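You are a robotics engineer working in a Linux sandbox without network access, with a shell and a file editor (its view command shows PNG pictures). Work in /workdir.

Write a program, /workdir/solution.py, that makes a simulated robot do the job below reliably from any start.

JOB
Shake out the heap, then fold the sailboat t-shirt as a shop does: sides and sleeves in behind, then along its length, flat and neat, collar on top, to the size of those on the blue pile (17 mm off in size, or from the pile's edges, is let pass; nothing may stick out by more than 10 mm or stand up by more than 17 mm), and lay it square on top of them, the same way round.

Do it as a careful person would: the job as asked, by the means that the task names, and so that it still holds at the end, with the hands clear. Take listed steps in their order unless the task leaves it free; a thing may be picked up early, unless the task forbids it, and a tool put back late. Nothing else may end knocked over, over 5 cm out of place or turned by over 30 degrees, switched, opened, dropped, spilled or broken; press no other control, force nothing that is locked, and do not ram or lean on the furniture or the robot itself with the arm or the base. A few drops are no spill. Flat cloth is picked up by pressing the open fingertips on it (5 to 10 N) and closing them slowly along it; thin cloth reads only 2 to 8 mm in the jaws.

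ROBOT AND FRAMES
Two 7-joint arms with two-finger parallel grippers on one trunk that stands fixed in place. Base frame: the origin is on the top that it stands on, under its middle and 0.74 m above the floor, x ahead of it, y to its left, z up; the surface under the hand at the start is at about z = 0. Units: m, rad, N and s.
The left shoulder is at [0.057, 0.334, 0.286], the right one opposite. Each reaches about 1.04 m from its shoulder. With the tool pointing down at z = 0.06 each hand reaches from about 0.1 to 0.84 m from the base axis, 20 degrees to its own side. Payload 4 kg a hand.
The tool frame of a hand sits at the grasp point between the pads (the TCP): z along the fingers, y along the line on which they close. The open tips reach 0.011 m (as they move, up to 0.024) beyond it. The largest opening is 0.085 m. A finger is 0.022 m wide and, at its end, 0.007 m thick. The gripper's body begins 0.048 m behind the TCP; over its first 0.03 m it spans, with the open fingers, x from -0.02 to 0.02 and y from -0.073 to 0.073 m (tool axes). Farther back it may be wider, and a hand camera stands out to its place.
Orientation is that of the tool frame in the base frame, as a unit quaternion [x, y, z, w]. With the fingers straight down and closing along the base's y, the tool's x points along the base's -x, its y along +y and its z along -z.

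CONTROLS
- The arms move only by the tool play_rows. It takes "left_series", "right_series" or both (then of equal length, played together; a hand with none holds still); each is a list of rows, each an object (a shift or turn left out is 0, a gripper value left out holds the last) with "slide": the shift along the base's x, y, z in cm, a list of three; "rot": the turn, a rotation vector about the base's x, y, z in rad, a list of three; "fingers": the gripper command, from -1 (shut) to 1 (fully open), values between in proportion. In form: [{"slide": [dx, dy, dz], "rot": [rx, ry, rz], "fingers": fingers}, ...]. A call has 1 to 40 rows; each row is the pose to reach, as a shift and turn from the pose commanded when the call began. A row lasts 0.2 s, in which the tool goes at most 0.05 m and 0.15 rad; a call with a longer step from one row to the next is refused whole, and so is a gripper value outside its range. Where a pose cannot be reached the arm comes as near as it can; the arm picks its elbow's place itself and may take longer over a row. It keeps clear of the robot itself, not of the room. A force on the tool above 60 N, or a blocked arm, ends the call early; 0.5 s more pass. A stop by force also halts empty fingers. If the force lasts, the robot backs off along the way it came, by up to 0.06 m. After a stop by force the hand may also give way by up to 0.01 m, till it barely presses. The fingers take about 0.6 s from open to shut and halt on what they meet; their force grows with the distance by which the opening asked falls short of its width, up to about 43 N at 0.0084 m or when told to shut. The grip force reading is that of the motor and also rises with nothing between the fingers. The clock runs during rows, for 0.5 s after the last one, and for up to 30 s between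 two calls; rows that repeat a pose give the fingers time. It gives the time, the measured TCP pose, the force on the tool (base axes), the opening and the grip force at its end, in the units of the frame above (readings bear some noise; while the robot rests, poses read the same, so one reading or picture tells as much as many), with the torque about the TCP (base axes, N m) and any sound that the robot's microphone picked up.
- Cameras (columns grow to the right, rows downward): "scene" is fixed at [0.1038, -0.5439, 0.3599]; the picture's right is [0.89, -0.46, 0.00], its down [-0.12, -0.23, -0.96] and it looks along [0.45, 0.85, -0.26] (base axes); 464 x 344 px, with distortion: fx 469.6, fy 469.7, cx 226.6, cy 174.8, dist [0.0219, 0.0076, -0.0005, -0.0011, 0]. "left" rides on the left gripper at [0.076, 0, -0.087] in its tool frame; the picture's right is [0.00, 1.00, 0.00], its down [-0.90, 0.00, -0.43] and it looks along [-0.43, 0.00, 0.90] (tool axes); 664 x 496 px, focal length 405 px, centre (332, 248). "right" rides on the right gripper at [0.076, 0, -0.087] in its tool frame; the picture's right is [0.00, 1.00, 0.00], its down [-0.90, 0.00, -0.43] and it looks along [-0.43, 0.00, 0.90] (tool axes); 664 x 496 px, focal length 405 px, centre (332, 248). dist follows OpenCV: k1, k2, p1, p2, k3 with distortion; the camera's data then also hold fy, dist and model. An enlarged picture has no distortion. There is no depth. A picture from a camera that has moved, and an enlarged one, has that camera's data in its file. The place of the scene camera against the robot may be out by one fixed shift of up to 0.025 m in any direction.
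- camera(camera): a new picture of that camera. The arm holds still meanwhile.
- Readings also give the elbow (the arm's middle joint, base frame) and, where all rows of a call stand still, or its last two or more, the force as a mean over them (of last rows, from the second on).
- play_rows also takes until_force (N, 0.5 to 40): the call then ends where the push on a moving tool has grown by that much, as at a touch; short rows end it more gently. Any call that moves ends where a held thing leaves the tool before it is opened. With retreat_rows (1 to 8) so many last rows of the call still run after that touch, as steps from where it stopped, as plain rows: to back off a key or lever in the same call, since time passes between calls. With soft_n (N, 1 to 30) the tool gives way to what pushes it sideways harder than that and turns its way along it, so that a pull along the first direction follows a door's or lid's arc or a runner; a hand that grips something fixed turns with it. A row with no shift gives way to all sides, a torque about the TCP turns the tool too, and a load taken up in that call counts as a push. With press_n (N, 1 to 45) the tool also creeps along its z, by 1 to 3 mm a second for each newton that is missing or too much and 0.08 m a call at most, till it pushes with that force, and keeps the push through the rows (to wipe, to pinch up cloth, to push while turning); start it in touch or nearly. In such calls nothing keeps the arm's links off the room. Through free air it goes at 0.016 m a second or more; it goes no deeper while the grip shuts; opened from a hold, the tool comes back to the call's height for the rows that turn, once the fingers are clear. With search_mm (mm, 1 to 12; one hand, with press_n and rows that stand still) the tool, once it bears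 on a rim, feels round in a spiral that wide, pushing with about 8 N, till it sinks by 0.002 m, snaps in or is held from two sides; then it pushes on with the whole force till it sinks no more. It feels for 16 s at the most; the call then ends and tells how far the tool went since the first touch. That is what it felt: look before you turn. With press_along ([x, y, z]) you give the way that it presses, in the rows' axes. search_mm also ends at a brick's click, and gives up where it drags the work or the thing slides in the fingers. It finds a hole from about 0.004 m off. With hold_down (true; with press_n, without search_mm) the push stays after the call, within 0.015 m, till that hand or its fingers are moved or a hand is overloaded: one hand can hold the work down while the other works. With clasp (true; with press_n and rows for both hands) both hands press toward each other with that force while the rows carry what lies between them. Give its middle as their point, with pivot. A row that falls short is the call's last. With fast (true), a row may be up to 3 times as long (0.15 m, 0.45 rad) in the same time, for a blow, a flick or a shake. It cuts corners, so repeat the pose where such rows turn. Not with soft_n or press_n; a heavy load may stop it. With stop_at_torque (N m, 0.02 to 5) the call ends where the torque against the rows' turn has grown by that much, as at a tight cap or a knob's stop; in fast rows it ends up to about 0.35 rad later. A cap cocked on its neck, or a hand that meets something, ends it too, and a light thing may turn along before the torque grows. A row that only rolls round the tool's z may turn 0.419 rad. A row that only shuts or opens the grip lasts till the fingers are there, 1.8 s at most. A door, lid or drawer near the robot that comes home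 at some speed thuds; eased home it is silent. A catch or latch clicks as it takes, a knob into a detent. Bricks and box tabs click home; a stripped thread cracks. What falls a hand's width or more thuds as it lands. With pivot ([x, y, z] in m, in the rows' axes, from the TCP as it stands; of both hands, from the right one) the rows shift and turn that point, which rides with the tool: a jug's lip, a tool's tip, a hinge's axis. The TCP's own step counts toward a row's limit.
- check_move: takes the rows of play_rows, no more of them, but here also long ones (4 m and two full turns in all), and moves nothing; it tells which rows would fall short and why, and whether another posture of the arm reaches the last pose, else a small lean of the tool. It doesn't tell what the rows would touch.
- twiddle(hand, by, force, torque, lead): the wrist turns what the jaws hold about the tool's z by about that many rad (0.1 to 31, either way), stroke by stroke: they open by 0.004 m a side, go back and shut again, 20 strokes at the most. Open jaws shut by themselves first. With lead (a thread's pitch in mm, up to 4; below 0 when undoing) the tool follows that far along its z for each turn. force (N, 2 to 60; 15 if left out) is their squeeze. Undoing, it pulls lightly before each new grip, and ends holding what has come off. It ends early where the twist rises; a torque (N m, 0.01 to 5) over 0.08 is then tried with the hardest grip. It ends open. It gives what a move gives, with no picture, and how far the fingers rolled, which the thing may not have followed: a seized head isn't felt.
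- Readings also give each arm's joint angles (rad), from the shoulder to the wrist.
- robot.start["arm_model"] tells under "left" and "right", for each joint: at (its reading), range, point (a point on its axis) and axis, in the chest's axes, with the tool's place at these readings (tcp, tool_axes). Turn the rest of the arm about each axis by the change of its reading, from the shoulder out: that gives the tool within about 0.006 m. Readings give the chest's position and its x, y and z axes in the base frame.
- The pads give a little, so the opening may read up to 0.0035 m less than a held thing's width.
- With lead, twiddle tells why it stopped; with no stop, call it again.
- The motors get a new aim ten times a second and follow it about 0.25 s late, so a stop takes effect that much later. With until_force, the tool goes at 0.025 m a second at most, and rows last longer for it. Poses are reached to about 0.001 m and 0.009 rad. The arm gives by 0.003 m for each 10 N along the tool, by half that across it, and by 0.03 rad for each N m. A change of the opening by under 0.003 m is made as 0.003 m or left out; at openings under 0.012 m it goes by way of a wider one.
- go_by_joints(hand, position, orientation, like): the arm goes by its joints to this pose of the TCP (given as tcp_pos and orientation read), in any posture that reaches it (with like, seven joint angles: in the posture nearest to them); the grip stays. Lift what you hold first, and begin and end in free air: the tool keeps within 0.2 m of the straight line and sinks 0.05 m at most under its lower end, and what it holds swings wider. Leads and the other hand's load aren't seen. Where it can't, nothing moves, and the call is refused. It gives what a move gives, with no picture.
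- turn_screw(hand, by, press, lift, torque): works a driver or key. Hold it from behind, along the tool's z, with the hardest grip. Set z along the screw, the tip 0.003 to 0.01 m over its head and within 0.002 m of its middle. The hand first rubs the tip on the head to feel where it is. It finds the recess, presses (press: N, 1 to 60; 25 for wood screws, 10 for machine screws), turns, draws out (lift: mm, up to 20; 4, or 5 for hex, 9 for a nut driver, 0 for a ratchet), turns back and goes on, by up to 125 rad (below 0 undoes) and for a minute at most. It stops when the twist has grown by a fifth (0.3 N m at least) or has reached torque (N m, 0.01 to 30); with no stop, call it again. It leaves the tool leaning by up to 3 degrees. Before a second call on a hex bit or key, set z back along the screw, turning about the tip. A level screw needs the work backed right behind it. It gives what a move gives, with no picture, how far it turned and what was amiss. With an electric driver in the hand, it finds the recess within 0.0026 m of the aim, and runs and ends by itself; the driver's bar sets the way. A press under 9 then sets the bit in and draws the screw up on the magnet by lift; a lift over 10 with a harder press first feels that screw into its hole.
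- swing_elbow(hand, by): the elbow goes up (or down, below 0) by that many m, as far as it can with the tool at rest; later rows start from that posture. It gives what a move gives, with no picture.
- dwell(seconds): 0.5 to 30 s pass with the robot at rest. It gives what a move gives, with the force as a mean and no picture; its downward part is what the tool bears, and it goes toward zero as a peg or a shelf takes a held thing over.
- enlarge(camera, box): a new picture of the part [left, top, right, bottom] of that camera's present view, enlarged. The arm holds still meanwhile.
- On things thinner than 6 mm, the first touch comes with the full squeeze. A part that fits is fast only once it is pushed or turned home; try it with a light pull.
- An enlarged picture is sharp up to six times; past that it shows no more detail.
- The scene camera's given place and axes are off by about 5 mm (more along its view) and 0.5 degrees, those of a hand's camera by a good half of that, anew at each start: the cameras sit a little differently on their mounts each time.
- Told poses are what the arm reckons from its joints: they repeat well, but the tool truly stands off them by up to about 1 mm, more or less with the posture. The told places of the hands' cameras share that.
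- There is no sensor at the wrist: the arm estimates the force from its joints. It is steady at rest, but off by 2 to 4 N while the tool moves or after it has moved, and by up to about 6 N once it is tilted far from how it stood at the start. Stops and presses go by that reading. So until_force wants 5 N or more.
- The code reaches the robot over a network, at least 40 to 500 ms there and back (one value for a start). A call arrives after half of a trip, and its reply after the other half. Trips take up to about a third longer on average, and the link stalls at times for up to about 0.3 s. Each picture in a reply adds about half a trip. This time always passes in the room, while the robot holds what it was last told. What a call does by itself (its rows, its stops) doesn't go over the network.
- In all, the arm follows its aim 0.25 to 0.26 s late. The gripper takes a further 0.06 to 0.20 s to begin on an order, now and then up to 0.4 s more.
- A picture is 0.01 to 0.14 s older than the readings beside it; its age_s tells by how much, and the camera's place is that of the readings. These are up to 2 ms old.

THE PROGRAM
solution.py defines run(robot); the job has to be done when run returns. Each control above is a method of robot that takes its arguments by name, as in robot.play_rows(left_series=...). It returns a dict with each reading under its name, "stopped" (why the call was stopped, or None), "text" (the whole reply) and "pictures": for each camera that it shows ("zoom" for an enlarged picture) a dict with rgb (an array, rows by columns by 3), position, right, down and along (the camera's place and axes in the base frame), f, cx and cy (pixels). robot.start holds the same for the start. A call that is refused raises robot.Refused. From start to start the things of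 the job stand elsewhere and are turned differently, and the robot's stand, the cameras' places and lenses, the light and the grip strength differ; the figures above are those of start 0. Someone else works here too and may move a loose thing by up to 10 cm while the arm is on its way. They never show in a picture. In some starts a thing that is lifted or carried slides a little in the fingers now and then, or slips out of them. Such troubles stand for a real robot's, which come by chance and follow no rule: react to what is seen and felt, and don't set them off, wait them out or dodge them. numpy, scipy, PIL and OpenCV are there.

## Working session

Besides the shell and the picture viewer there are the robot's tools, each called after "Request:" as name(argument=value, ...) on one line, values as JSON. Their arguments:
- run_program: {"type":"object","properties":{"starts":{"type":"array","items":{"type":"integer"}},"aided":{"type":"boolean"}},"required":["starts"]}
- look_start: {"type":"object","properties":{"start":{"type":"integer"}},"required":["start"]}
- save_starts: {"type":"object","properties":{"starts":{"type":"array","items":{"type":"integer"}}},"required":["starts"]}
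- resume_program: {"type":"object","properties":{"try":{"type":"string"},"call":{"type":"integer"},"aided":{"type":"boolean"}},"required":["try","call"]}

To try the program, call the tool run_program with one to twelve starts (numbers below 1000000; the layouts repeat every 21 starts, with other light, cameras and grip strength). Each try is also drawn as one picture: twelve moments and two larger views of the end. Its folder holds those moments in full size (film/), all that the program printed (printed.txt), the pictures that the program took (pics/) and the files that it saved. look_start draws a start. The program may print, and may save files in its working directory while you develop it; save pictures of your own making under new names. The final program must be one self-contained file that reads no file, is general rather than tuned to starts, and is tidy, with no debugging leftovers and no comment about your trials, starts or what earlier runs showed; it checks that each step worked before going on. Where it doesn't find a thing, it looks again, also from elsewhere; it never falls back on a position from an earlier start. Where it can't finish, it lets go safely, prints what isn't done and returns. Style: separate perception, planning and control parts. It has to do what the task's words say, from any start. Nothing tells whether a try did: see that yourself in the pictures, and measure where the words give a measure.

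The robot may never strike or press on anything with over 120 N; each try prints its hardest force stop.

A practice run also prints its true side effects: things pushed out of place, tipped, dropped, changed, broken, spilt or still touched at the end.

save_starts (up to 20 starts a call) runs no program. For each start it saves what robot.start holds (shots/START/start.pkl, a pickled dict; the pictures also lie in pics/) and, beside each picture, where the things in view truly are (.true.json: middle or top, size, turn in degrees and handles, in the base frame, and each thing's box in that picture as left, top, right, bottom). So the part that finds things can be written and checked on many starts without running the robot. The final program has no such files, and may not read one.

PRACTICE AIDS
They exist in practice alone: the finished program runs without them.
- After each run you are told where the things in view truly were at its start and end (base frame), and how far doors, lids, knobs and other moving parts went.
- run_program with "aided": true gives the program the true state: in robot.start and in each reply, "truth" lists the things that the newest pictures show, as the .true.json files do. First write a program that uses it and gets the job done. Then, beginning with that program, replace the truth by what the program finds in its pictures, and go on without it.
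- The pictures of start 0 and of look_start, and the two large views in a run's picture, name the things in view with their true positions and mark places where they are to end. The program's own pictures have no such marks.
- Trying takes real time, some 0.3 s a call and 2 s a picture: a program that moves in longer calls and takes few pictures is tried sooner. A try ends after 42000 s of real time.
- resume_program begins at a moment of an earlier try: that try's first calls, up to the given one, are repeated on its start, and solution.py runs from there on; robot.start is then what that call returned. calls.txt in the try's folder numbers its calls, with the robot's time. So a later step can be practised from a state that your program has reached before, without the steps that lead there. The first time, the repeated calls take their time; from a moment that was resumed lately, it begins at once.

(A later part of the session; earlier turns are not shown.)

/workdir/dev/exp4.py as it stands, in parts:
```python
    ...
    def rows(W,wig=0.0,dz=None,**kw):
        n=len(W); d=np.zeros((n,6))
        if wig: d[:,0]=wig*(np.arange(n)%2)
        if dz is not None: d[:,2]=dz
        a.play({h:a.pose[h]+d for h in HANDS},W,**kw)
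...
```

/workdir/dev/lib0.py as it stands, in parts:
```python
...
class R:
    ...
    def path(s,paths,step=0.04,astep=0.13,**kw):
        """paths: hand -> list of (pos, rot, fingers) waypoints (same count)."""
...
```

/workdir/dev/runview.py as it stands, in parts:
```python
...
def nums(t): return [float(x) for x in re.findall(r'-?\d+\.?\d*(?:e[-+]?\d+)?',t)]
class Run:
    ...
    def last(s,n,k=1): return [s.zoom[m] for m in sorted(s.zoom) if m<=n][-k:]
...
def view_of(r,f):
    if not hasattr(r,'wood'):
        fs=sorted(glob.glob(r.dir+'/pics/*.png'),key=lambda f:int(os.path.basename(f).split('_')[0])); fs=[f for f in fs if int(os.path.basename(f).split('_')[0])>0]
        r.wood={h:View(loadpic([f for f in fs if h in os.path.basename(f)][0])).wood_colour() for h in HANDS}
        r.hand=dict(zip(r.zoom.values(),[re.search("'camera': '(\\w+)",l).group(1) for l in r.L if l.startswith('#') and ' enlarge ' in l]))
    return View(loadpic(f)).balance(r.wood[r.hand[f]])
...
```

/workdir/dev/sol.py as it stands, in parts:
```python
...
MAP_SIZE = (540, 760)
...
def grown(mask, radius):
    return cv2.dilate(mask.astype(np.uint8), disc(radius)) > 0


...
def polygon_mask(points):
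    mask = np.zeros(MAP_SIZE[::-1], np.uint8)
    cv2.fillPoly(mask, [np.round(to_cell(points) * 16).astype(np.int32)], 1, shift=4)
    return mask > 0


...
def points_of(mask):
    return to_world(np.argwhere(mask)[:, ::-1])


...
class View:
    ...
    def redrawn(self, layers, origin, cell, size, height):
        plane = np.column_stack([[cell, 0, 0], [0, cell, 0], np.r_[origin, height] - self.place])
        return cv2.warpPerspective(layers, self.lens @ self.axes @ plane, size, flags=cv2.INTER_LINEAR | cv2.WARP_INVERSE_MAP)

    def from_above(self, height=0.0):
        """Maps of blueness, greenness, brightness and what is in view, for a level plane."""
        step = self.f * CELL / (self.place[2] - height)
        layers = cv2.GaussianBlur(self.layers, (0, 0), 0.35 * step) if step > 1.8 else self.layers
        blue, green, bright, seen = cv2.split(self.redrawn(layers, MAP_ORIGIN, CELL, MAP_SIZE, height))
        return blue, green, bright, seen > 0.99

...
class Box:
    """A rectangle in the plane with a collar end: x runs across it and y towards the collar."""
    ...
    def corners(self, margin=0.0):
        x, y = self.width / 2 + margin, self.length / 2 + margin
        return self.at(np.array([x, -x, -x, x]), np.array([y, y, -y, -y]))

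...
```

View /workdir/view/a.png

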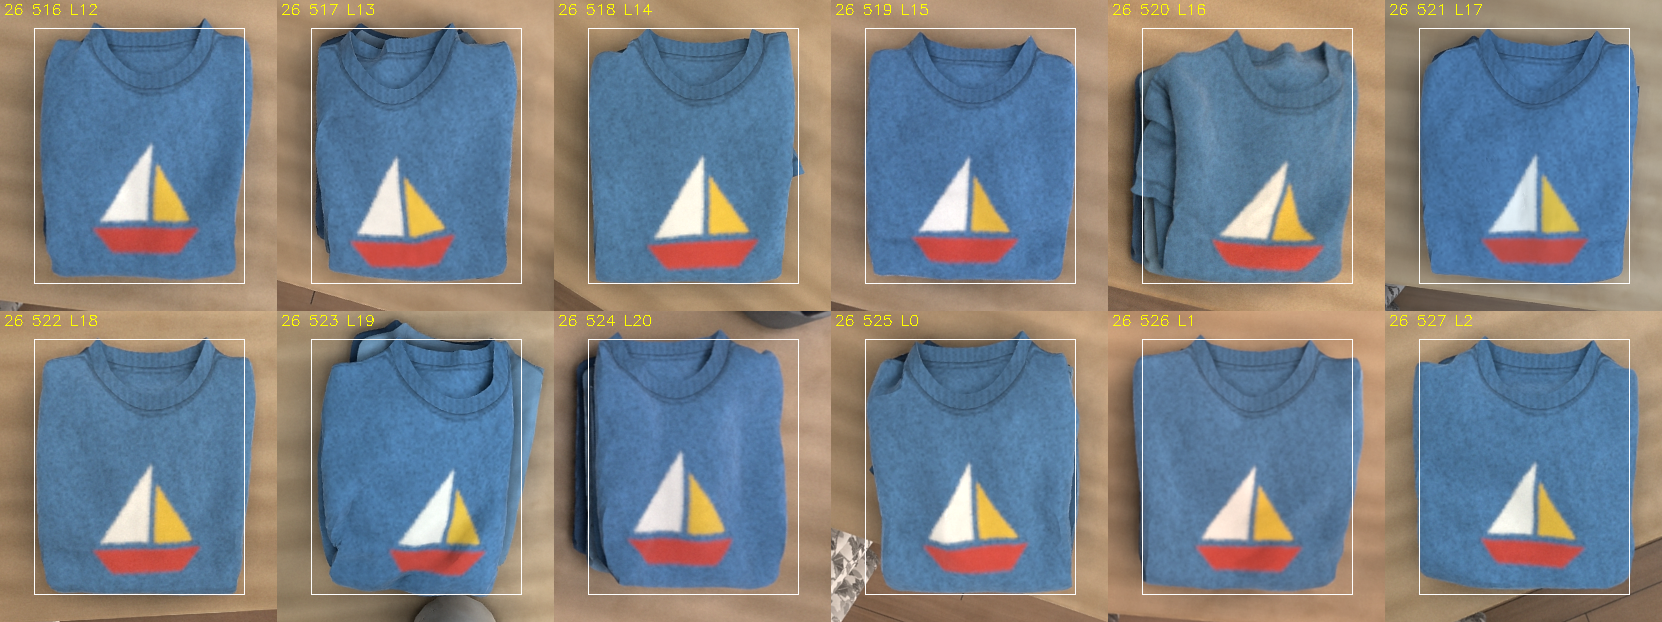

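```bash
cd /workdir/dev; ./py v14.py 026 520 523 524 526 517; grep -vE '^#' ../runs/026_start523/log.txt | cut -c1-260; cat v21.py
```

```text
V 523 {} 20:07:35
PILE 26 [0.209 0.206] -0.929 0.1917 0.2319 0.033
ROOM 0 [0. 0.] heap 307 628
SEEN 31 True 0.0308 False
PLAN 35 3.5 {'left': (array([ 0.38 ,  0.278,  0.004, -0.379, -0.035,  0.014]), array([ 0.718,  0.077,  0.012, -2.435,  0.   ,  0.   ]), np.float64(0.2)), 'right': (array([ 0.577,  0.208,  0.004, -0.379, -0.279,  0.111]), array([ 0.422, -0.177,  0.012, -2.435, 
JAWS 3.6/41 7.6/6
HELD 3.2/41 4.8/41
DID True 49 20:37:39
SITE [ 0.4  -0.05] 0.6981317007977318
SEEN 55 True 0.0933 False
PLAN 59 0.0 {'left': (array([ 0.493,  0.227,  0.004, -2.376,  0.   ,  0.   ]), array([ 0.153, -0.057,  0.012, -0.873,  0.   ,  0.   ]), np.float64(0.2)), 'right': (array([0.272, 0.014, 0.004, 0.765, 0.   , 0.   ]), array([ 0.35 , -0.292,  0.012,  2.269,  0.   
JAWS 3.2/10 3.6/16
HELD 3.2/10 3.6/15
DID True 71 20:47:39
SEEN 76 True 0.1453 False
FLAT True 0.331 0.443 [-0.027 -0.03 ] [array([0.165, 0.207, 0.198]), array([0.166, 0.191, 0.191])]
BODY [ 0.006 -0.009] -0.013150341050780945 0.331 0.44250405306371654
PLAN 81 1.8 {'left': (array([ 0.608, -0.153,  0.004,  1.285,  0.053,  0.18 ]), array([ 0.465,  0.005,  0.016,  0.085, -0.053,  0.31 ]), np.float64(0.31)), 'right': (array([ 0.338, -0.313,  0.004,  0.685,  0.087,  0.071]), array([ 0.252, -0.207,  0.012,  0.685,
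JAWS 2.0/25 2.4/21
HELD 2.0/25 2.4/20
DID True 90 20:55:25
SEEN 98 True 0.1123 False
EDGE 1 0.09 0.01 [0.09  0.093 0.093 0.094 0.094 0.096 0.096]
SLIDE 0.0
SLID 1 [0. 0.] 0.0 [0.09  0.093 0.093 0.094 0.094 0.096 0.096]
LINE [0.074 0.08 ]
PLAN 103 1.8 {'left': (array([0.361, 0.149, 0.004, 0.085, 0.598, 0.051]), array([ 0.471, -0.002,  0.022,  1.285,  0.253, -0.31 ]), np.float64(0.6)), 'right': (array([ 0.14 , -0.074,  0.004,  0.685,  0.087,  0.071]), array([ 0.228, -0.181,  0.012,  0.685,  0.39
JAWS 5.6/5 2.4/41
HELD 3.2/40 2.4/41
DID True 112 21:05:01
SEEN 116 True 0.0656 False
EDGE -1 0.053 0.013 [0.075 0.073 0.069 0.062 0.053 0.053 0.059]
STRIP [0.015 0.003] -0.04540007819408398 0.17025863405535419 0.43101795900100925 [array([0.089, 0.093, 0.097, 0.098, 0.098, 0.098, 0.098]), array([0.075, 0.073, 0.069, 0.062, 0.053, 0.053, 0.059])]
PLAN 119 0.0 {'left': (array([ 0.52 ,  0.111,  0.004, -0.331, -0.038,  0.119]), array([ 0.145, -0.19 ,  0.014, -1.531, -0.038,  0.044]), np.float64(0.56)), 'right': (array([ 0.598, -0.011,  0.004, -1.531,  0.1  ,  0.004]), array([ 0.223, -0.277,  0.014, -0.331
JAWS 4.0/31 3.6/37
HELD 3.6/30 3.2/37
DID True 128 21:14:59
PILE 139 [0.209 0.207] -0.928 0.1916 0.2304 0.033
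SEEN 143 True 0.0349 True
PACKET [-0.006 -0.184] -0.03937369320600759 0.1772175711156772 0.22744199393393177
PLAN 149 12 {'left': (array([ 0.39 , -0.179,  0.004, -1.421,  0.244,  0.391]), array([0.206, 0.321, 0.051, 0.193, 0.36 , 0.32 ]), np.float64(0.69)), 'right': (array([ 0.304, -0.05 ,  0.004, -0.521, -0.068,  0.385]), array([ 0.099,  0.242,  0.051,  1.093,  0.36
JAWS 6.0/25 2.4/17
HELD 2.7/40 2.0/16
DID True 158 21:31:18
STACK 168 [-0.023  0.003  0.006  0.001] 0.064 0.016 ['it is not the size of the pile', 'it is not square on the pile']
NUDGE 169 [-0.013  0.002] -0.0
STACK 185 [-0.018 -0.005  0.008 -0.001] 0.062 0.019 ['it is not the size of the pile', 'it is not square on the pile', 'a part of it stands up']
NUDGE 186 [-0.007  0.004] -0.005
STACK 202 [ 0.001 -0.009  0.007  0.001] 0.064 0.018 ['a part of it stands up']
PAT 203 1
STACK 218 [ 0.002 -0.009  0.007  0.003] 0.064 0.012 []
PAT 219 1
STACK 235 [ 0.001 -0.009  0.007  0.002] 0.063 0.01 []
The shirt lies folded on the pile.
done 21:47:36
import sys
from runview import *
rows=[]
for s in sys.argv[2:]:
    r=Run(f'{sys.argv[1]}_start{s}'); pile=pile_at(r,r.g('STACK')[0][1]); res=0.00095; ims=[]
    for i,e in enumerate(r.g('STACK')[:5]):
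        ops=[o[2] for o in r.g('OP') if o[1]<e[1]]
        ims.append(label(mark(pic(r.at('STACK',i,2)[0],pile,0.14,0.15,res,0.035),0.14,0.15,res,0.0945,-0.1145,0.1145),f"{s} {' '.join(ops[-1].split()[1:4]) if ops else ''}"))
    rows.append(np.hstack(ims+[ims[0]*0]*(5-len(ims))))
cv2.imwrite('/workdir/view/a.png',np.vstack(rows))
```

View /workdir/view/a.png

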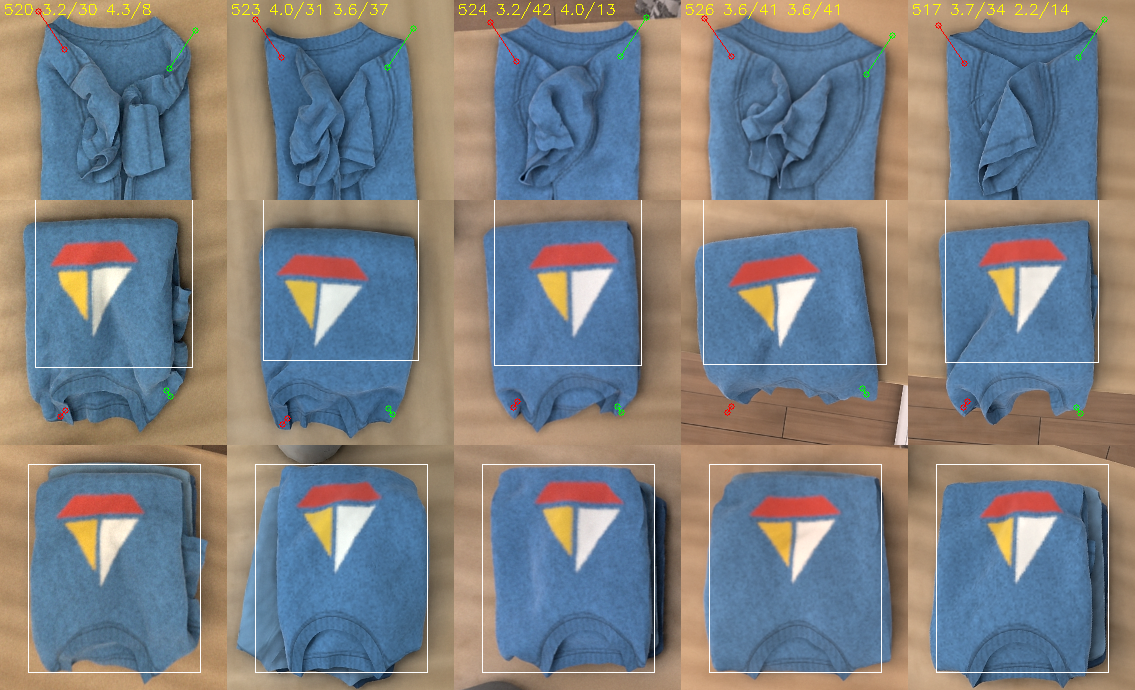

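```bash
cd /workdir/dev; ls ../runs | cut -c1-3 | uniq -c | tail -8; for b in 022 023 024 025 026; do echo $b $(ls ../runs/${b}_start*/pics/*.png 2>/dev/null | wc -l) $(ls ../keep/${b}_start*/pics/*.png 2>/dev/null | wc -l); done; cat t46.py; cat v15.py; grep -vE '^#' ../runs/026_start524/log.txt | sed -n '/^BODY/,/^STRIP/p' | cut -c1-420
```

```text
     12 019
     12 020
     12 021
     12 022
     12 023
     12 024
     12 025
     12 026
022 595 595
023 600 0
024 407 407
025 582 582
026 507 507
import sys
from runview import *
np.set_printoptions(precision=0,suppress=True,linewidth=200)
for d in sorted(sum((glob.glob(f'/workdir/runs/{b}_start*') for b in sys.argv[1:]),[])):
    try: r=Run(os.path.basename(d))
    except Exception as e: print(d,e); continue
    nd=[l for l in r.L if l.startswith('Not done')]
    st=[nums(e[2].split('[\'')[0])[1:7] for e in r.g('STACK')]
    pk=nums(r.g('PACKET')[0][2]) if r.g('PACKET') else None
    sp=nums(r.g('STRIP')[0][2])[:5] if r.g('STRIP') else None
    f=lambda v:' '.join('%3.0f'%(1000*x) for x in v)
    print(r.name[1:3],r.start,'L%-2d'%(r.start%21),'strip',f(sp[3:5]) if sp else '-','pk',f([pk[0],pk[2],pk[3],pk[4]]) if pk else '-','| st',f(st[0][:4]+st[0][5:]) if st else '-','|',len(st),f(st[-1][:4]+st[-1][5:]) if len(st)>1 else '',nd[0][10:50] if nd else '', 'AGAIN' if any(l.startswith('Starting') for l in r.L) else '')
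import sys
from runview import *
b=sys.argv[1]; rows=[]
for s in sys.argv[2:]:
    r=Run(f'{b}_start{s}'); n0=r.g('BODY')[0][1]; n1=r.g('STRIP')[0][1]; ims=[]
    seen=[e[1] for e in r.g('SEEN') if n0<=e[1]<=n1][:4]
    for n in seen:
        box=Box(r.body.at(0,0.10),r.body.angle,0,0); hx,hy,res=0.245,0.14,0.0013
        im=pic(r.last(n)[0],box,hx,hy,res,0.006)
        pl=[x for x in r.g('PLAN') if x[1]>=n][0][2]; v=[nums(t) for t in re.findall(r'array\(\[([^\]]*)\]',pl)]
        P=lambda a:(int((a[0]+hx)/res),int((hy-a[1])/res))
        for k,p in enumerate(v):
            q=box.local(np.array(p[:2])); d=box.local(box.centre+along(p[3]+np.pi/2))*(0.004 if k%2 else 0.018); c=(0,0,255) if k<2 else (0,255,0)
            cv2.line(im,P(q-d),P(q+d),c,1); cv2.circle(im,P(q+d),3,c,1); cv2.circle(im,P(q-d),3,c,1)
        ims.append(label(im,f'{s} db{pl.split()[2]} '+' '.join(re.findall(r'float64\(([^)]*)',pl))))
    rows.append(np.hstack(ims+[ims[0]*0]*(4-len(ims))))
cv2.imwrite('/workdir/view/a.png',np.vstack(rows))
BODY [-0.002  0.007] 0.011692995683442398 0.328 0.4470084112653825
PLAN 112 1.8 {'left': (array([0.38 , 0.071, 0.004, 0.11 , 0.   , 0.   ]), array([ 0.494, -0.077,  0.016,  1.31 ,  0.261, -0.103]), np.float64(0.3)), 'right': (array([ 0.166, -0.165,  0.004,  0.71 ,  0.171,  0.147]), array([ 0.248, -0.26 ,  0.012,  0.71 ,  0.261, -0.303]), np.float64(0.36))}
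JAWS 3.6/10 2.3/42
HELD 3.2/9 2.3/41
DID True 125 21:22:19
SEEN 133 True 0.1108 False
EDGE -1 0.088 0.008 [0.088 0.09  0.091 0.092 0.092 0.092 0.094]
SLIDE 0.07
PLAN 139 0.0 {'left': (array([ 0.472, -0.021,  0.004,  0.71 ,  0.   ,  0.   ]), array([0.435, 0.023, 0.004, 0.71 , 0.   , 0.   ]), np.float64(0.0)), 'right': (array([ 0.252, -0.21 ,  0.004,  0.71 ,  0.085,  0.073]), array([ 0.215, -0.166,  0.004,  0.71 ,  0.141,  0.141]), np.float64(0.14))}
DID True 146 21:28:37
SEEN 152 True 0.1137 False
SLID -1 [-0.055 -0.001] -0.002 [0.09  0.092 0.092 0.093 0.095 0.096 0.098]
LINE [0.073 0.079]
PLAN 159 1.8 {'left': (array([ 0.614, -0.203,  0.004,  1.308,  0.117,  0.435]), array([ 0.434, -0.009,  0.022,  0.108, -0.119,  0.163]), np.float64(0.43)), 'right': (array([ 0.334, -0.356,  0.004,  0.708,  0.085,  0.073]), array([ 0.235, -0.24 ,  0.012,  0.708, -0.119,  0.445]), np.float64(0.45))}
JAWS 2.3/18 2.3/42
HELD 2.0/17 2.3/42
DID True 168 21:36:02
SEEN 172 True 0.0668 False
EDGE 1 0.063 0.001 [0.07  0.067 0.065 0.062 0.064 0.063 0.063]
STRIP [-0.014 -0.   ] 0.014345988313162028 0.16241427052637286 0.4423738220406482 [array([0.07 , 0.067, 0.065, 0.062, 0.064, 0.063, 0.063]), array([0.09 , 0.092, 0.092, 0.093, 0.093, 0.095, 0.097])]
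```

```bash
cd /workdir; cat src/c_space.py
```

```text
# ----------------------------------------------------------------------------
# Planning: free space, ways through it, and places to look from
#
# A path is an array of poses; a move is a dict of equally long paths by hand.
# ----------------------------------------------------------------------------

POSTS = np.array([[0.06, 0.33, 0.055, 0.34], [0.06, -0.33, 0.055, 0.34], [-0.01, 0.0, 0.05, 0.9]])  # x, y, radius, top
UNSEEN_WALLS = np.array([[1.0, 0.0, 0.53], [0.0, 1.0, 0.52], [0.0, -1.0, 0.52]])  # allowed for until the table is known
MARGIN, SITE_MARGIN, EXTRA_MARGIN = 0.012, 0.02, 0.023
ARM_ROOM = 0.03  # between a working arm and a waiting one
OVERLAP = 0.04  # seen from above; with more, one arm passes over the other
EXTRA_LEANS = np.array([np.zeros(2)] + [r * along(a) for r in (0.2, 0.4, 0.6, 0.85) for a in np.arange(8) * np.pi / 4])
BASELINE = 0.11
SIGHT_TILT = 0.26  # from the fingers to the middle of what the hand camera sees past them


def raised(poses, dz):
    return poses + np.array([0, 0, dz, 0, 0, 0])


def turned(poses, angle):
    return poses + np.array([0, 0, 0, angle, 0, 0])


def in_steps(move, step, turn):
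    """The move cut into rows no longer than step (m) and turn (rad), and each row's place along the old paths."""
    counts = 1
    for path in move.values():
        change = np.diff(path, axis=0)
        angles = np.abs(change[:, 3]) + np.linalg.norm(change[:, 4:], axis=1)
        lengths = np.linalg.norm(change[:, :3], axis=1) + TCP_TO_TIP * np.linalg.norm(change[:, 4:], axis=1)
        counts = np.maximum(counts, np.ceil(np.maximum(lengths / step, angles / turn)).astype(int))
    places = np.concatenate([k + np.arange(1, n + 1) / n for k, n in enumerate(counts)])
    knots = np.arange(len(counts) + 1)
    return {hand: np.column_stack([np.interp(places, knots, column) for column in np.transpose(path)])
            for hand, path in move.items()}, places


def arm_gap(one, other):
    """The room between two arms' balls, pose by pose."""
    (a, a_radii), (b, b_radii) = one, other
    return (np.linalg.norm(a[:, :, None] - b[:, None], axis=-1) - a_radii[:, None] - b_radii).min((1, 2))


def gap_from_above(*arms):
    """The same as it looks from above."""
    return arm_gap(*((centres[..., :2], radii) for centres, radii in arms))


def crossing(move):
    """How far the right hand gets to the left of the left one."""
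    return np.max(move["right"][:, 1] - move["left"][:, 1]) if len(move) == 2 else 0.0


def shortage(room):
    """The cost of having next to no room."""
    return 1500 * max(0.0, 0.003 - room)


class Space:
    """Tells how much room the arms have among the table, the walls, the pile and the robot itself."""

    def __init__(self):
        self.table = None
        self.pile = None
        self.margin = MARGIN
        self.side_lean = 0.6

    def but(self, **changes):
        """A copy with another pile, margin, or limit to how far a pinching hand leans sideways."""
        other = copy.copy(self)
        vars(other).update(changes)
        return other

    def from_walls(self, xy):
        walls = self.table.walls if self.table else UNSEEN_WALLS
        return np.min(walls[:, 2] - xy[..., :2] @ walls[:, :2].T, axis=-1, initial=1.0)

    def room(self, hand, poses):
        """Room to spare at each pose (negative where it won't do), and the arm's balls."""
        arm = Postures(hand, poses)
        centres, radii = arm.balls()
        n = len(HAND_BALLS)
        beside = np.linalg.norm(centres[:, :n, None, :2] - POSTS[:, :2], axis=-1) - POSTS[:, 2]
        posts = np.maximum(beside, centres[:, :n, None, 2] - POSTS[:, 3]).min(-1) - radii[:n]
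        walls = self.from_walls(centres) - radii
        room = [arm.slack, posts.min(1), (centres[:, 3:n, 2] - radii[3:n]).min(1) + 0.01,
                walls[:, :n].min(1) + 0.005, walls[:, n + 2:].min(1) - 0.06]
        if self.table is not None:
            room.append(self.table.inside(centres[:, :n]).min(1) + 0.08)
        if self.pile is not None:
            apart = np.maximum(self.pile.distance(centres[:, 1:n]) - 0.01, centres[:, 1:n, 2] - self.pile.height)
            room.append((apart - radii[1:n]).min(1) + 0.01)
        return np.min(room, axis=0), (centres, radii)

    def is_risky(self, move):
        """Whether a hand on its path would surely touch a wall, or the arms could get entangled."""
        balls = (Postures(hand, path).balls() for hand, path in move.items())
        return (any((self.from_walls(centres) - radii)[:, :len(HAND_BALLS)].min() < -0.018 for centres, radii in balls)
                or crossing(move) > 0.22)

    def pair_room(self, pairs):
        """Room to spare with both hands at each pair of poses."""
        (left, left_balls), (right, right_balls) = (self.room(hand, pairs[:, k]) for k, hand in enumerate(HANDS))
        return np.min([left, right, arm_gap(left_balls, right_balls)], axis=0)

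    def leaned(self, hand, path, beside=None):
        """The path leant as little as gives the arm room (beside another arm's balls): cost, path, room, balls."""
        count, kinds = len(path), len(EXTRA_LEANS)
        extra = np.tile(EXTRA_LEANS, (count, 1, 1))
        extra[0] = np.outer(np.linspace(-1, 1, kinds), self.side_lean * along(path[0, 3]))  # both fingertips have to touch
        options = path[:, None] + np.pad(extra, ((0, 0), (0, 0), (4, 0)))
        room, (centres, radii) = self.room(hand, options.reshape(-1, 6))
        if beside is not None:
            room = np.minimum(room, arm_gap((centres, radii), (np.repeat(beside[0], kinds, 0), beside[1])))
        room = room.reshape(count, kinds)
        low = np.clip(1.3 - path[:, 2:3] / 0.15, 0.2, 1.0)
        cost = 300 * np.clip(self.margin - room, 0, None) + 2 * low * (extra ** 2).sum(-1)
        total, back = cost[0], []
        for k in range(1, count):
            ways = total[:, None] + 2 * ((extra[k - 1][:, None] - extra[k]) ** 2).sum(-1)
            back.append(ways.argmin(0))
            total = ways.min(0) + cost[k]
        picks = [int(total.argmin())]
        for step in back[::-1]:
            picks.insert(0, step[picks[0]])
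        chosen = np.arange(count), picks
        return total.min(), options[chosen], room[chosen].min(), (centres.reshape(count, kinds, -1, 3)[chosen], radii)

    def ways_round(self, hand, path):
        """The path with the gripper put round either way (it grips alike after a half turn), leant to fit."""
        roll = Postures(hand, path).roll
        middle = np.round(-(roll.max() + roll.min()) / 2 / np.pi)
        options = []
        for halves in (middle - 1, middle, middle + 1):
            farthest = np.abs(roll + halves * np.pi).max()
            if farthest < 3.7 or halves == middle:
                plain = turned(path, halves * np.pi)
                cost, *rest = self.leaned(hand, plain)
                options.append((cost + 0.05 * farthest, *rest, plain))
        return options

    def fit(self, paths, wanted=1, limit=np.inf, known=None):
        """The best ways to give one or two paths to the hands: cost, move, and which path each hand takes.

        Pairs that cannot cost less than limit are left out; known keeps the work on single paths between calls.
        """
        known = {} if known is None else known

        def ways(hand, path):
            key = hand, path.tobytes(), self.side_lean
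            known[key] = known.get(key) or self.ways_round(hand, path)
            return known[key]

        if len(paths) == 1:
            found = [(cost + shortage(min(room, self.aside(hand, path)[1] - ARM_ROOM)), {hand: path}, {hand: 0})
                     for hand in HANDS for cost, path, room, _, _ in ways(hand, paths[0])]
            return sorted(found, key=lambda item: item[0])[:wanted]
        pairs = [(pair[0][0] + pair[1][0] + shortage(min(pair[0][2], pair[1][2])), pair, order) for order in ((0, 1), (1, 0))
                 for pair in itertools.product(*(ways(hand, paths[k]) for hand, k in zip(HANDS, order)))]
        found = []
        for least, pair, order in sorted(pairs, key=lambda item: item[0]):
            if least >= (found[wanted - 1][0] if len(found) >= wanted else limit):
                break
            fits = [option[:4] for option in pair]
            if arm_gap(fits[0][3], fits[1][3]).min() < self.margin:
                for k in (0, 1, 0):
                    fits[k] = self.leaned(HANDS[k], pair[k][4], fits[1 - k][3])
            move = {hand: fitted[1] for hand, fitted in zip(HANDS, fits)}
            rows, _ = in_steps({hand: np.vstack([path[0], path]) for hand, path in move.items()}, 0.04, 0.2)
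            room = self.pair_room(np.stack([rows[hand] for hand in HANDS], 1)).min()
            cost = fits[0][0] + fits[1][0] + shortage(room) + np.interp(crossing(move), (0.03, 0.14, 0.5), (0, 3, 90))
            found = sorted(found + [(cost, move, dict(zip(HANDS, order)))], key=lambda item: item[0])
        return found[:wanted]

    def parks(self, hand):
        """Poses in which a hand waits, the one farthest from the other arm first."""
        side = 1 if hand == "left" else -1
        poses = np.array([pose(SHOULDER[hand][:2] + reach * along(side * a), z, side * a) for z in (0.17, 0.34)
                          for a in (0.6, 0.2, -0.2, -0.45, -0.7, -1.0) for reach in (0.41, 0.34, 0.54)])
        room = self.room(hand, poses)[0]
        return poses[room >= min(0.01, room.max())]

    def aside(self, busy, path, *preferred):
        """Where the other hand waits while one follows a path, and the room that this leaves between the arms."""
        options = np.array([*preferred, *self.parks(OTHER[busy])])
        waiting, (centres, radii) = Postures(OTHER[busy], options).balls(), Postures(busy, path).balls()
        working = centres.reshape(1, -1, 3), np.tile(radii, len(path))
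        gaps = arm_gap(waiting, working)
        best = np.argmax(np.minimum(gaps, 0.08) + 0.1 * np.minimum(gap_from_above(waiting, working), 0.0))
        return options[best], gaps[best]

    def way(self, start, goal, margin, seed, apart):
        """A list of pairs of poses by which both empty hands get from one pair to another, or None.

        Where the straight way is blocked, trees of free ways are grown from both ends until they meet.
        With apart, neither arm passes over the other, unless it does so at an end.
        """
        def overlap(pairs):
            return gap_from_above(*(Postures(hand, pairs[:, k]).balls() for k, hand in enumerate(HANDS))) < -OVERLAP

        def distance(a, b):
            return np.abs((a - b) * [1, 1, 1, 0.15, 0.25, 0.25]).max((-1, -2))

        def advance(a, b):
            rows = np.linspace(a, b, int(distance(a, b) / 0.02) + 2)
            needed = np.minimum(tightness + 0.05 * distance(rows[:, None], ends), margin).min(1)
            blocked = np.flatnonzero((self.pair_room(rows) < needed) | (apart and overlap(rows)))
            return rows[max(blocked[0] - 2, 0)] if len(blocked) else b

        def grow(tree, target):
            branch = tree[int(np.argmin(distance(np.array([branch[-1] for branch in tree]), target)))]
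            tree.append(branch + [advance(branch[-1], target)])
            return tree[-1]

        ends, random = np.array([start, goal]), np.random.default_rng(seed)
        tightness, apart = self.pair_room(ends) - 0.004, apart and not overlap(ends).any()
        trees, target = ([[start]], [[goal]]), goal
        for attempt in range(1500):
            first = grow(trees[attempt % 2], target)
            second = grow(trees[1 - attempt % 2], first[-1])
            if second[-1] is first[-1]:
                break
            target = start + random.random((2, 1)).round() * (goal - start)
            moved = random.random((2, 1)) < 0.7
            target = target + moved * random.normal(0, [0.15, 0.15, 0.12, 0.7, 0.25, 0.25], (2, 6))
            target[:, 2] = np.maximum(target[:, 2], ends[:, :, 2].min())
        else:
            return None
        route = (first + second[-2::-1])[::-1 if attempt % 2 else 1]
        for _ in range(2):
            route = [p for a, b in zip(route, route[1:]) for p in np.linspace(a, b, 4)[:-1]] + route[-1:]
            short, k = route[:1], 0
            while k < len(route) - 1:
                k = next((n for n in range(len(route) - 1, k + 1, -1) if advance(route[k], route[n]) is route[n]), k + 1)
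                short.append(route[k])
            route = short
        return route

    def step_aside(self, poses, hand):
        """A pose a short way beside a hand's, from which its camera gets a second view."""
        options = [{**poses, hand: poses[hand] + np.r_[BASELINE * along(poses[hand][3] + angle), 0, 0, 0, 0]}
                   for angle in (np.pi / 2, -np.pi / 2, 0.0, np.pi)]
        room = self.pair_room(np.array([[option[name] for name in HANDS] for option in options]))
        return options[np.argmax(room.clip(max=0.02))][hand]

    def lookouts(self, hand, points, now, height):
        """Poses from which the hand's camera sees the points, best first, with the camera's places."""
        target = (points.min(0) + points.max(0)) / 2
        offsets = [np.zeros(2)] + [r * along(a) for r in (0.1, 0.2, 0.3, 0.42) for a in np.arange(8) * np.pi / 4]
        grid = np.array([[*(target[:2] + offset), height + rise, heading] for offset in offsets
                         for rise in (0.0, 0.06, 0.12, 0.18) for heading in np.arange(-6, 6) * np.pi / 6])
        place = grid[:, :3]
        aim = target - place
        slant = np.arctan2(np.linalg.norm(aim[:, :2], axis=1), -aim[:, 2])
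        lean = -SIGHT_TILT * along(grid[:, 3]).T - aim[:, :2] * (slant / (np.linalg.norm(aim[:, :2], axis=1) + 1e-9))[:, None]
        poses = np.column_stack([grid, lean])
        tcp, axes = tool_frames(poses)
        poses[:, :3] += place - (tcp + axes @ CAMERA_PLACE)
        poses[:, 3] -= 2 * np.pi * np.round(Postures(hand, poses).roll / (2 * np.pi))
        room, (centres, radii) = self.room(hand, poses)
        rays = (points[None] - place[:, None]) @ axes @ CAMERA_AXES.T
        x, y = rays[..., 0] / rays[..., 2], rays[..., 1] / rays[..., 2]
        missed = 1 - ((np.abs(x) < 0.76) & (y > -0.57) & clear_of_fingers(x * 1.05, y + 0.02)).mean(1)
        cost = (10 * missed + (missed > 0) + slant + 1.5 * (place[:, 2] - height) + 0.04 * np.abs(poses[:, 3] - now[3])
                + 0.1 * np.linalg.norm(poses[:, 4:], axis=1) - 0.5 * place[:, 1] * SHOULDER[hand][1] - 5 * room.clip(max=0.03))
        order = [k for k in np.argsort(cost) if room[k] > 0.012]
        return [(cost[k], poses[k], place[k], (centres[k:k + 1], radii)) for k in order]

    def viewpoints(self, points, now, height, pair):
        """Poses for both hands to look at the points, and the hands that look (two, apart, if pair), best first."""
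        def hides(place, balls):
            centres, radii = balls[0][0], balls[1]
            rays = points - place
            share = np.clip((centres - place) @ rays.T / (rays ** 2).sum(1), 0, 1)
            distance = np.linalg.norm(place + share[..., None] * rays - centres[:, None], axis=-1)
            return (distance < radii[:, None] + 0.015).any()

        lookouts = {hand: self.lookouts(hand, points, now[hand], height) for hand in HANDS}
        ranked = sorted(((item, hand) for hand in HANDS for item in lookouts[hand][:40]), key=lambda e: e[0][0])
        for (_, first, place, balls), hand in ranked:
            other = OTHER[hand]
            if pair:
                for _, second, there, its_balls in lookouts[other][:250]:
                    if (np.linalg.norm(there[:2] - place[:2]) > 0.19 and arm_gap(balls, its_balls)[0] > 0.06
                            and not hides(place, its_balls) and not hides(there, balls)):
                        return {hand: first, other: second}, [hand, other]
            else:
                for rest in (now[other], *self.parks(other)):
                    its_balls = Postures(other, rest).balls()
                    if rest[2] > 0.15 and arm_gap(balls, its_balls)[0] > 0.14 and not hides(place, its_balls):
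                        return {hand: first, other: rest}, [hand]
        raise Failure("no place to look from was found")
```

```bash
cd /workdir/dev; cat > t50.py <<'E'
import sys
from runview import *
def table_level(views,pile):
    zs=np.arange(-0.02,0.0201,0.001)
    wood=np.ones(MAP_SIZE[::-1],bool)
    for v in views:
        blue,green,br,seen=v.from_above(0.0); wood&=seen&(np.abs(blue)<0.2)&(np.abs(br)<0.5)
    wood=~grown(~wood,0.016)&polygon_mask(pile.corners(0.1))
    P=points_of(wood)
    if len(P)<100: return np.nan,0,0
    origin,cell=P.min(0)-0.01,0.001; cols,rows=np.round((P-origin)/cell).astype(int).T; size=(int(cols.max())+10,int(rows.max())+10)
    sc=[]
    for z in zs:
        a,b=(v.redrawn(v.weave,origin,cell,size,z)[rows,cols] for v in views); sc.append((a*b).sum()/np.sqrt((a*a).sum()*(b*b).sum()))
    sc=np.array(sc); return zs[sc.argmax()],sc.max(),sc.max()-sc[np.abs(zs-zs[sc.argmax()])>0.006].max(),len(P)
out=[]
for d in sorted(sum((glob.glob(f'/workdir/runs/{b}_start*') for b in sys.argv[1:]),[])):
    try: r=Run(os.path.basename(d))
    except Exception: continue
    t=''
    for e in r.g('PILE')[:1]+r.g('PILE')[-1:]:
        p=nums(e[2]); pile=Box(p[1:3],*p[3:7]); vs=[view_of(r,f) for f in r.last(e[1],2)]
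        o=table_level(vs,pile); t+=' | %s h %.0f tab %.0f c %.2f d %.2f -> %.0f'%(r.hand[r.last(e[1])[0]][0],1000*pile.height,1000*o[0],o[1],o[2],1000*(pile.height-o[0])); out.append((pile.height,o[0],o[1]))
    print(r.name[1:3],r.start,t,flush=True)
o=np.array(out); print(o[:,0].mean(),o[:,0].std(),np.nanmean(o[:,0]-o[:,1]),np.nanstd(o[:,0]-o[:,1]))
E
time ./py t50.py 025 026
```

```text
25 504  | l h 36 tab 1 c 0.70 d 0.06 -> 35 | r h 40 tab 1 c 0.69 d 0.04 -> 39
25 505  | l h 40 tab 2 c 0.68 d 0.06 -> 38 | l h 38 tab 1 c 0.52 d 0.06 -> 37
25 506  | r h 43 tab 6 c 0.62 d 0.03 -> 37 | r h 45 tab 7 c 0.65 d 0.03 -> 38
25 507  | r h 35 tab -3 c 0.51 d 0.01 -> 38 | r h 33 tab -4 c 0.45 d 0.03 -> 37
25 508  | r h 40 tab 1 c 0.56 d 0.05 -> 39 | l h 39 tab 1 c 0.46 d 0.05 -> 38
25 509  | l h 41 tab 3 c 0.72 d 0.02 -> 38 | l h 41 tab 3 c 0.70 d 0.06 -> 38
25 510  | r h 37 tab 0 c 0.32 d 0.05 -> 37 | r h 36 tab -5 c 0.29 d 0.05 -> 41
25 511  | l h 39 tab 2 c 0.31 d 0.01 -> 37 | r h 40 tab 1 c 0.30 d 0.01 -> 39
25 512  | l h 44 tab 6 c 0.60 d 0.02 -> 38 | l h 39 tab 2 c 0.59 d 0.08 -> 37
25 513  | r h 41 tab 2 c 0.41 d 0.01 -> 39 | l h 34 tab -2 c 0.35 d 0.01 -> 36
25 514  | l h 38 tab 0 c 0.29 d 0.01 -> 38 | r h 33 tab -6 c 0.64 d 0.07 -> 39
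25 515  | l h 35 tab -3 c 0.72 d 0.06 -> 38 | l h 34 tab -4 c 0.72 d 0.07 -> 38
26 516  | l h 39 tab 1 c 0.42 d 0.03 -> 38 | l h 39 tab 1 c 0.41 d 0.02 -> 38
26 517  | l h 40 tab 3 c 0.34 d 0.03 -> 37 | l h 39 tab 1 c 0.37 d 0.03 -> 38
26 518  | r h 40 tab 5 c 0.26 d 0.01 -> 35 | l h 46 tab 7 c 0.44 d 0.03 -> 39
26 519  | l h 35 tab -2 c 0.59 d 0.03 -> 37 | r h 35 tab -2 c 0.51 d 0.03 -> 37
26 520  | l h 36 tab -10 c 0.22 d 0.00 -> 46 | l h 34 tab -2 c 0.32 d 0.02 -> 36
26 521  | r h 40 tab 1 c 0.74 d 0.08 -> 39 | r h 36 tab 0 c 0.70 d 0.02 -> 36
26 522  | l h 40 tab -4 c 0.34 d 0.00 -> 44 | l h 40 tab -2 c 0.36 d 0.01 -> 42
26 523  | r h 33 tab -7 c 0.70 d 0.02 -> 40 | r h 33 tab -4 c 0.68 d 0.03 -> 37
26 524  | l h 43 tab 7 c 0.69 d 0.06 -> 36 | r h 39 tab 1 c 0.51 d 0.05 -> 38
26 525  | l h 36 tab -5 c 0.72 d 0.06 -> 41 | l h 38 tab -2 c 0.75 d 0.07 -> 40
26 526  | l h 37 tab -2 c 0.55 d 0.05 -> 39 | l h 39 tab -1 c 0.59 d 0.02 -> 40
26 527  | r h 37 tab -1 c 0.65 d 0.03 -> 38 | r h 34 tab -4 c 0.65 d 0.03 -> 38
0.03810416666666667 0.0032031207655798563 0.03829166666666665 0.002009957849198723
real	0m51.855s
user	0m38.546s
sys	0m5.678s
```

```bash
cd /workdir; grep -E '^PLAN 149' runs/026_start523/log.txt; awk -F'[# ]' '/^#/ && $2>=149 && $2<=160' runs/026_start523/log.txt | grep -v check_move | sed -E 's/ q=\[[^]]*\] e=\[[^]]*\]//g' | cut -c1-260; ls runs/026_start523/film; ls runs/026_start523/pics | tr '\n' ' '
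```

```text
PLAN 149 12 {'left': (array([ 0.39 , -0.179,  0.004, -1.421,  0.244,  0.391]), array([0.206, 0.321, 0.051, 0.193, 0.36 , 0.32 ]), np.float64(0.69)), 'right': (array([ 0.304, -0.05 ,  0.004, -0.521, -0.068,  0.385]), array([ 0.099,  0.242,  0.051,  1.093,  0.361, -0.281]), np.float64(0.38))}
#150 camera n=0 {'camera': 'left'} real=2 t=None
#151 camera n=0 {'camera': 'right'} real=2 t=None
#153 play_rows n=2 {} real=55 t=290.2 l:[0.395, -0.17, 0.033] w=0.0545 g=0.2 F=[-0.9, 1.7, -1.0] r:[0.302, -0.042, 0.032] w=0.0545 g=0.2 F=[0.4, -0.6, 0.9]
#154 play_rows n=10 {'press_n': 8.5, 'press_along': [0, 0, -1]} real=110 t=292.8 l:[0.387, -0.173, 0.029] w=0.0184 g=2.1 F=[6.9, 4.0, 12.9] r:[0.296, -0.051, 0.029] w=0.0180 g=1.9 F=[4.6, 5.2, 9.2]
#155 play_rows n=2 {} real=83 t=294.3 l:[0.373, -0.176, 0.029] w=0.0060 g=25.2 F=[2.5, 1.5, 13.3] r:[0.289, -0.062, 0.028] w=0.0024 g=17.0 F=[1.7, 0.4, 5.8]
#157 play_rows n=40 {} real=497 t=303.1 l:[0.209, 0.334, 0.07] w=0.0027 g=40.4 F=[-4.3, 11.6, 21.5] r:[0.108, 0.236, 0.073] w=0.0020 g=15.9 F=[-1.7, -1.0, 3.6]
#158 play_rows n=5 {} real=106 t=304.6 l:[0.223, 0.33, 0.117] w=0.0281 g=0.1 F=[-0.5, 0.0, -2.2] r:[0.107, 0.231, 0.127] w=0.0281 g=0.0 F=[0.8, -1.7, -1.2]
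#160 play_rows n=10 {} real=21 t=308.2 l:[0.393, 0.398, 0.194] w=0.0853 g=0.1 F=[-1.2, 0.4, -0.9] r:[0.289, 0.109, 0.368] w=0.0853 g=0.0 F=[-0.9, -1.4, -1.6]
00_0s.png
01_22s.png
02_83s.png
03_106s.png
04_129s.png
05_156s.png
06_210s.png
07_251s.png
08_294s.png
09_335s.png
10_378s.png
11_400s.png
000_left.json 000_left.png 000_right.json 000_right.png 000_scene.json 000_scene.png 008_left.json 008_left.png 009_right.json 009_right.png 017_left.json 017_left.png 018_right.json 018_right.png 025_zoom.json 025_zoom.png 030_zoom.json 030_zoom.png 035_zoom.json 035_zoom.png 036_zoom.json 036_zoom.png 044_left.json 044_left.png 045_right.json 045_right.png 067_zoom.json 067_zoom.png 073_left.json 073_left.png 074_right.json 074_right.png 092_zoom.json 092_zoom.png 099_left.json 099_left.png 100_right.json 100_right.png 117_zoom.json 117_zoom.png 124_left.json 124_left.png 125_right.json 125_right.png 138_zoom.json 138_zoom.png 142_left.json 142_left.png 143_right.json 143_right.png 159_zoom.json 159_zoom.png 163_zoom.json 163_zoom.png 167_zoom.json 167_zoom.png 175_left.json 175_left.png 176_right.json 176_right.png 190_zoom.json 190_zoom.png 195_zoom.json 195_zoom.png 196_scene.json 196_scene.png 208_zoom.json 208_zoom.png 213_zoom.json 213_zoom.png 214_scene.json 214_scene.png 226_zoom.json 226_zoom.png 231_zoom.json 231_zoom.png 232_scene.json 232_scene.png 243_zoom.json 243_zoom.png 247_zoom.json 247_zoom.png 248_scene.json 248_scene.png 260_zoom.json 260_zoom.png 265_zoom.json 265_zoom.png 266_scene.json 266_scene.png 
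```

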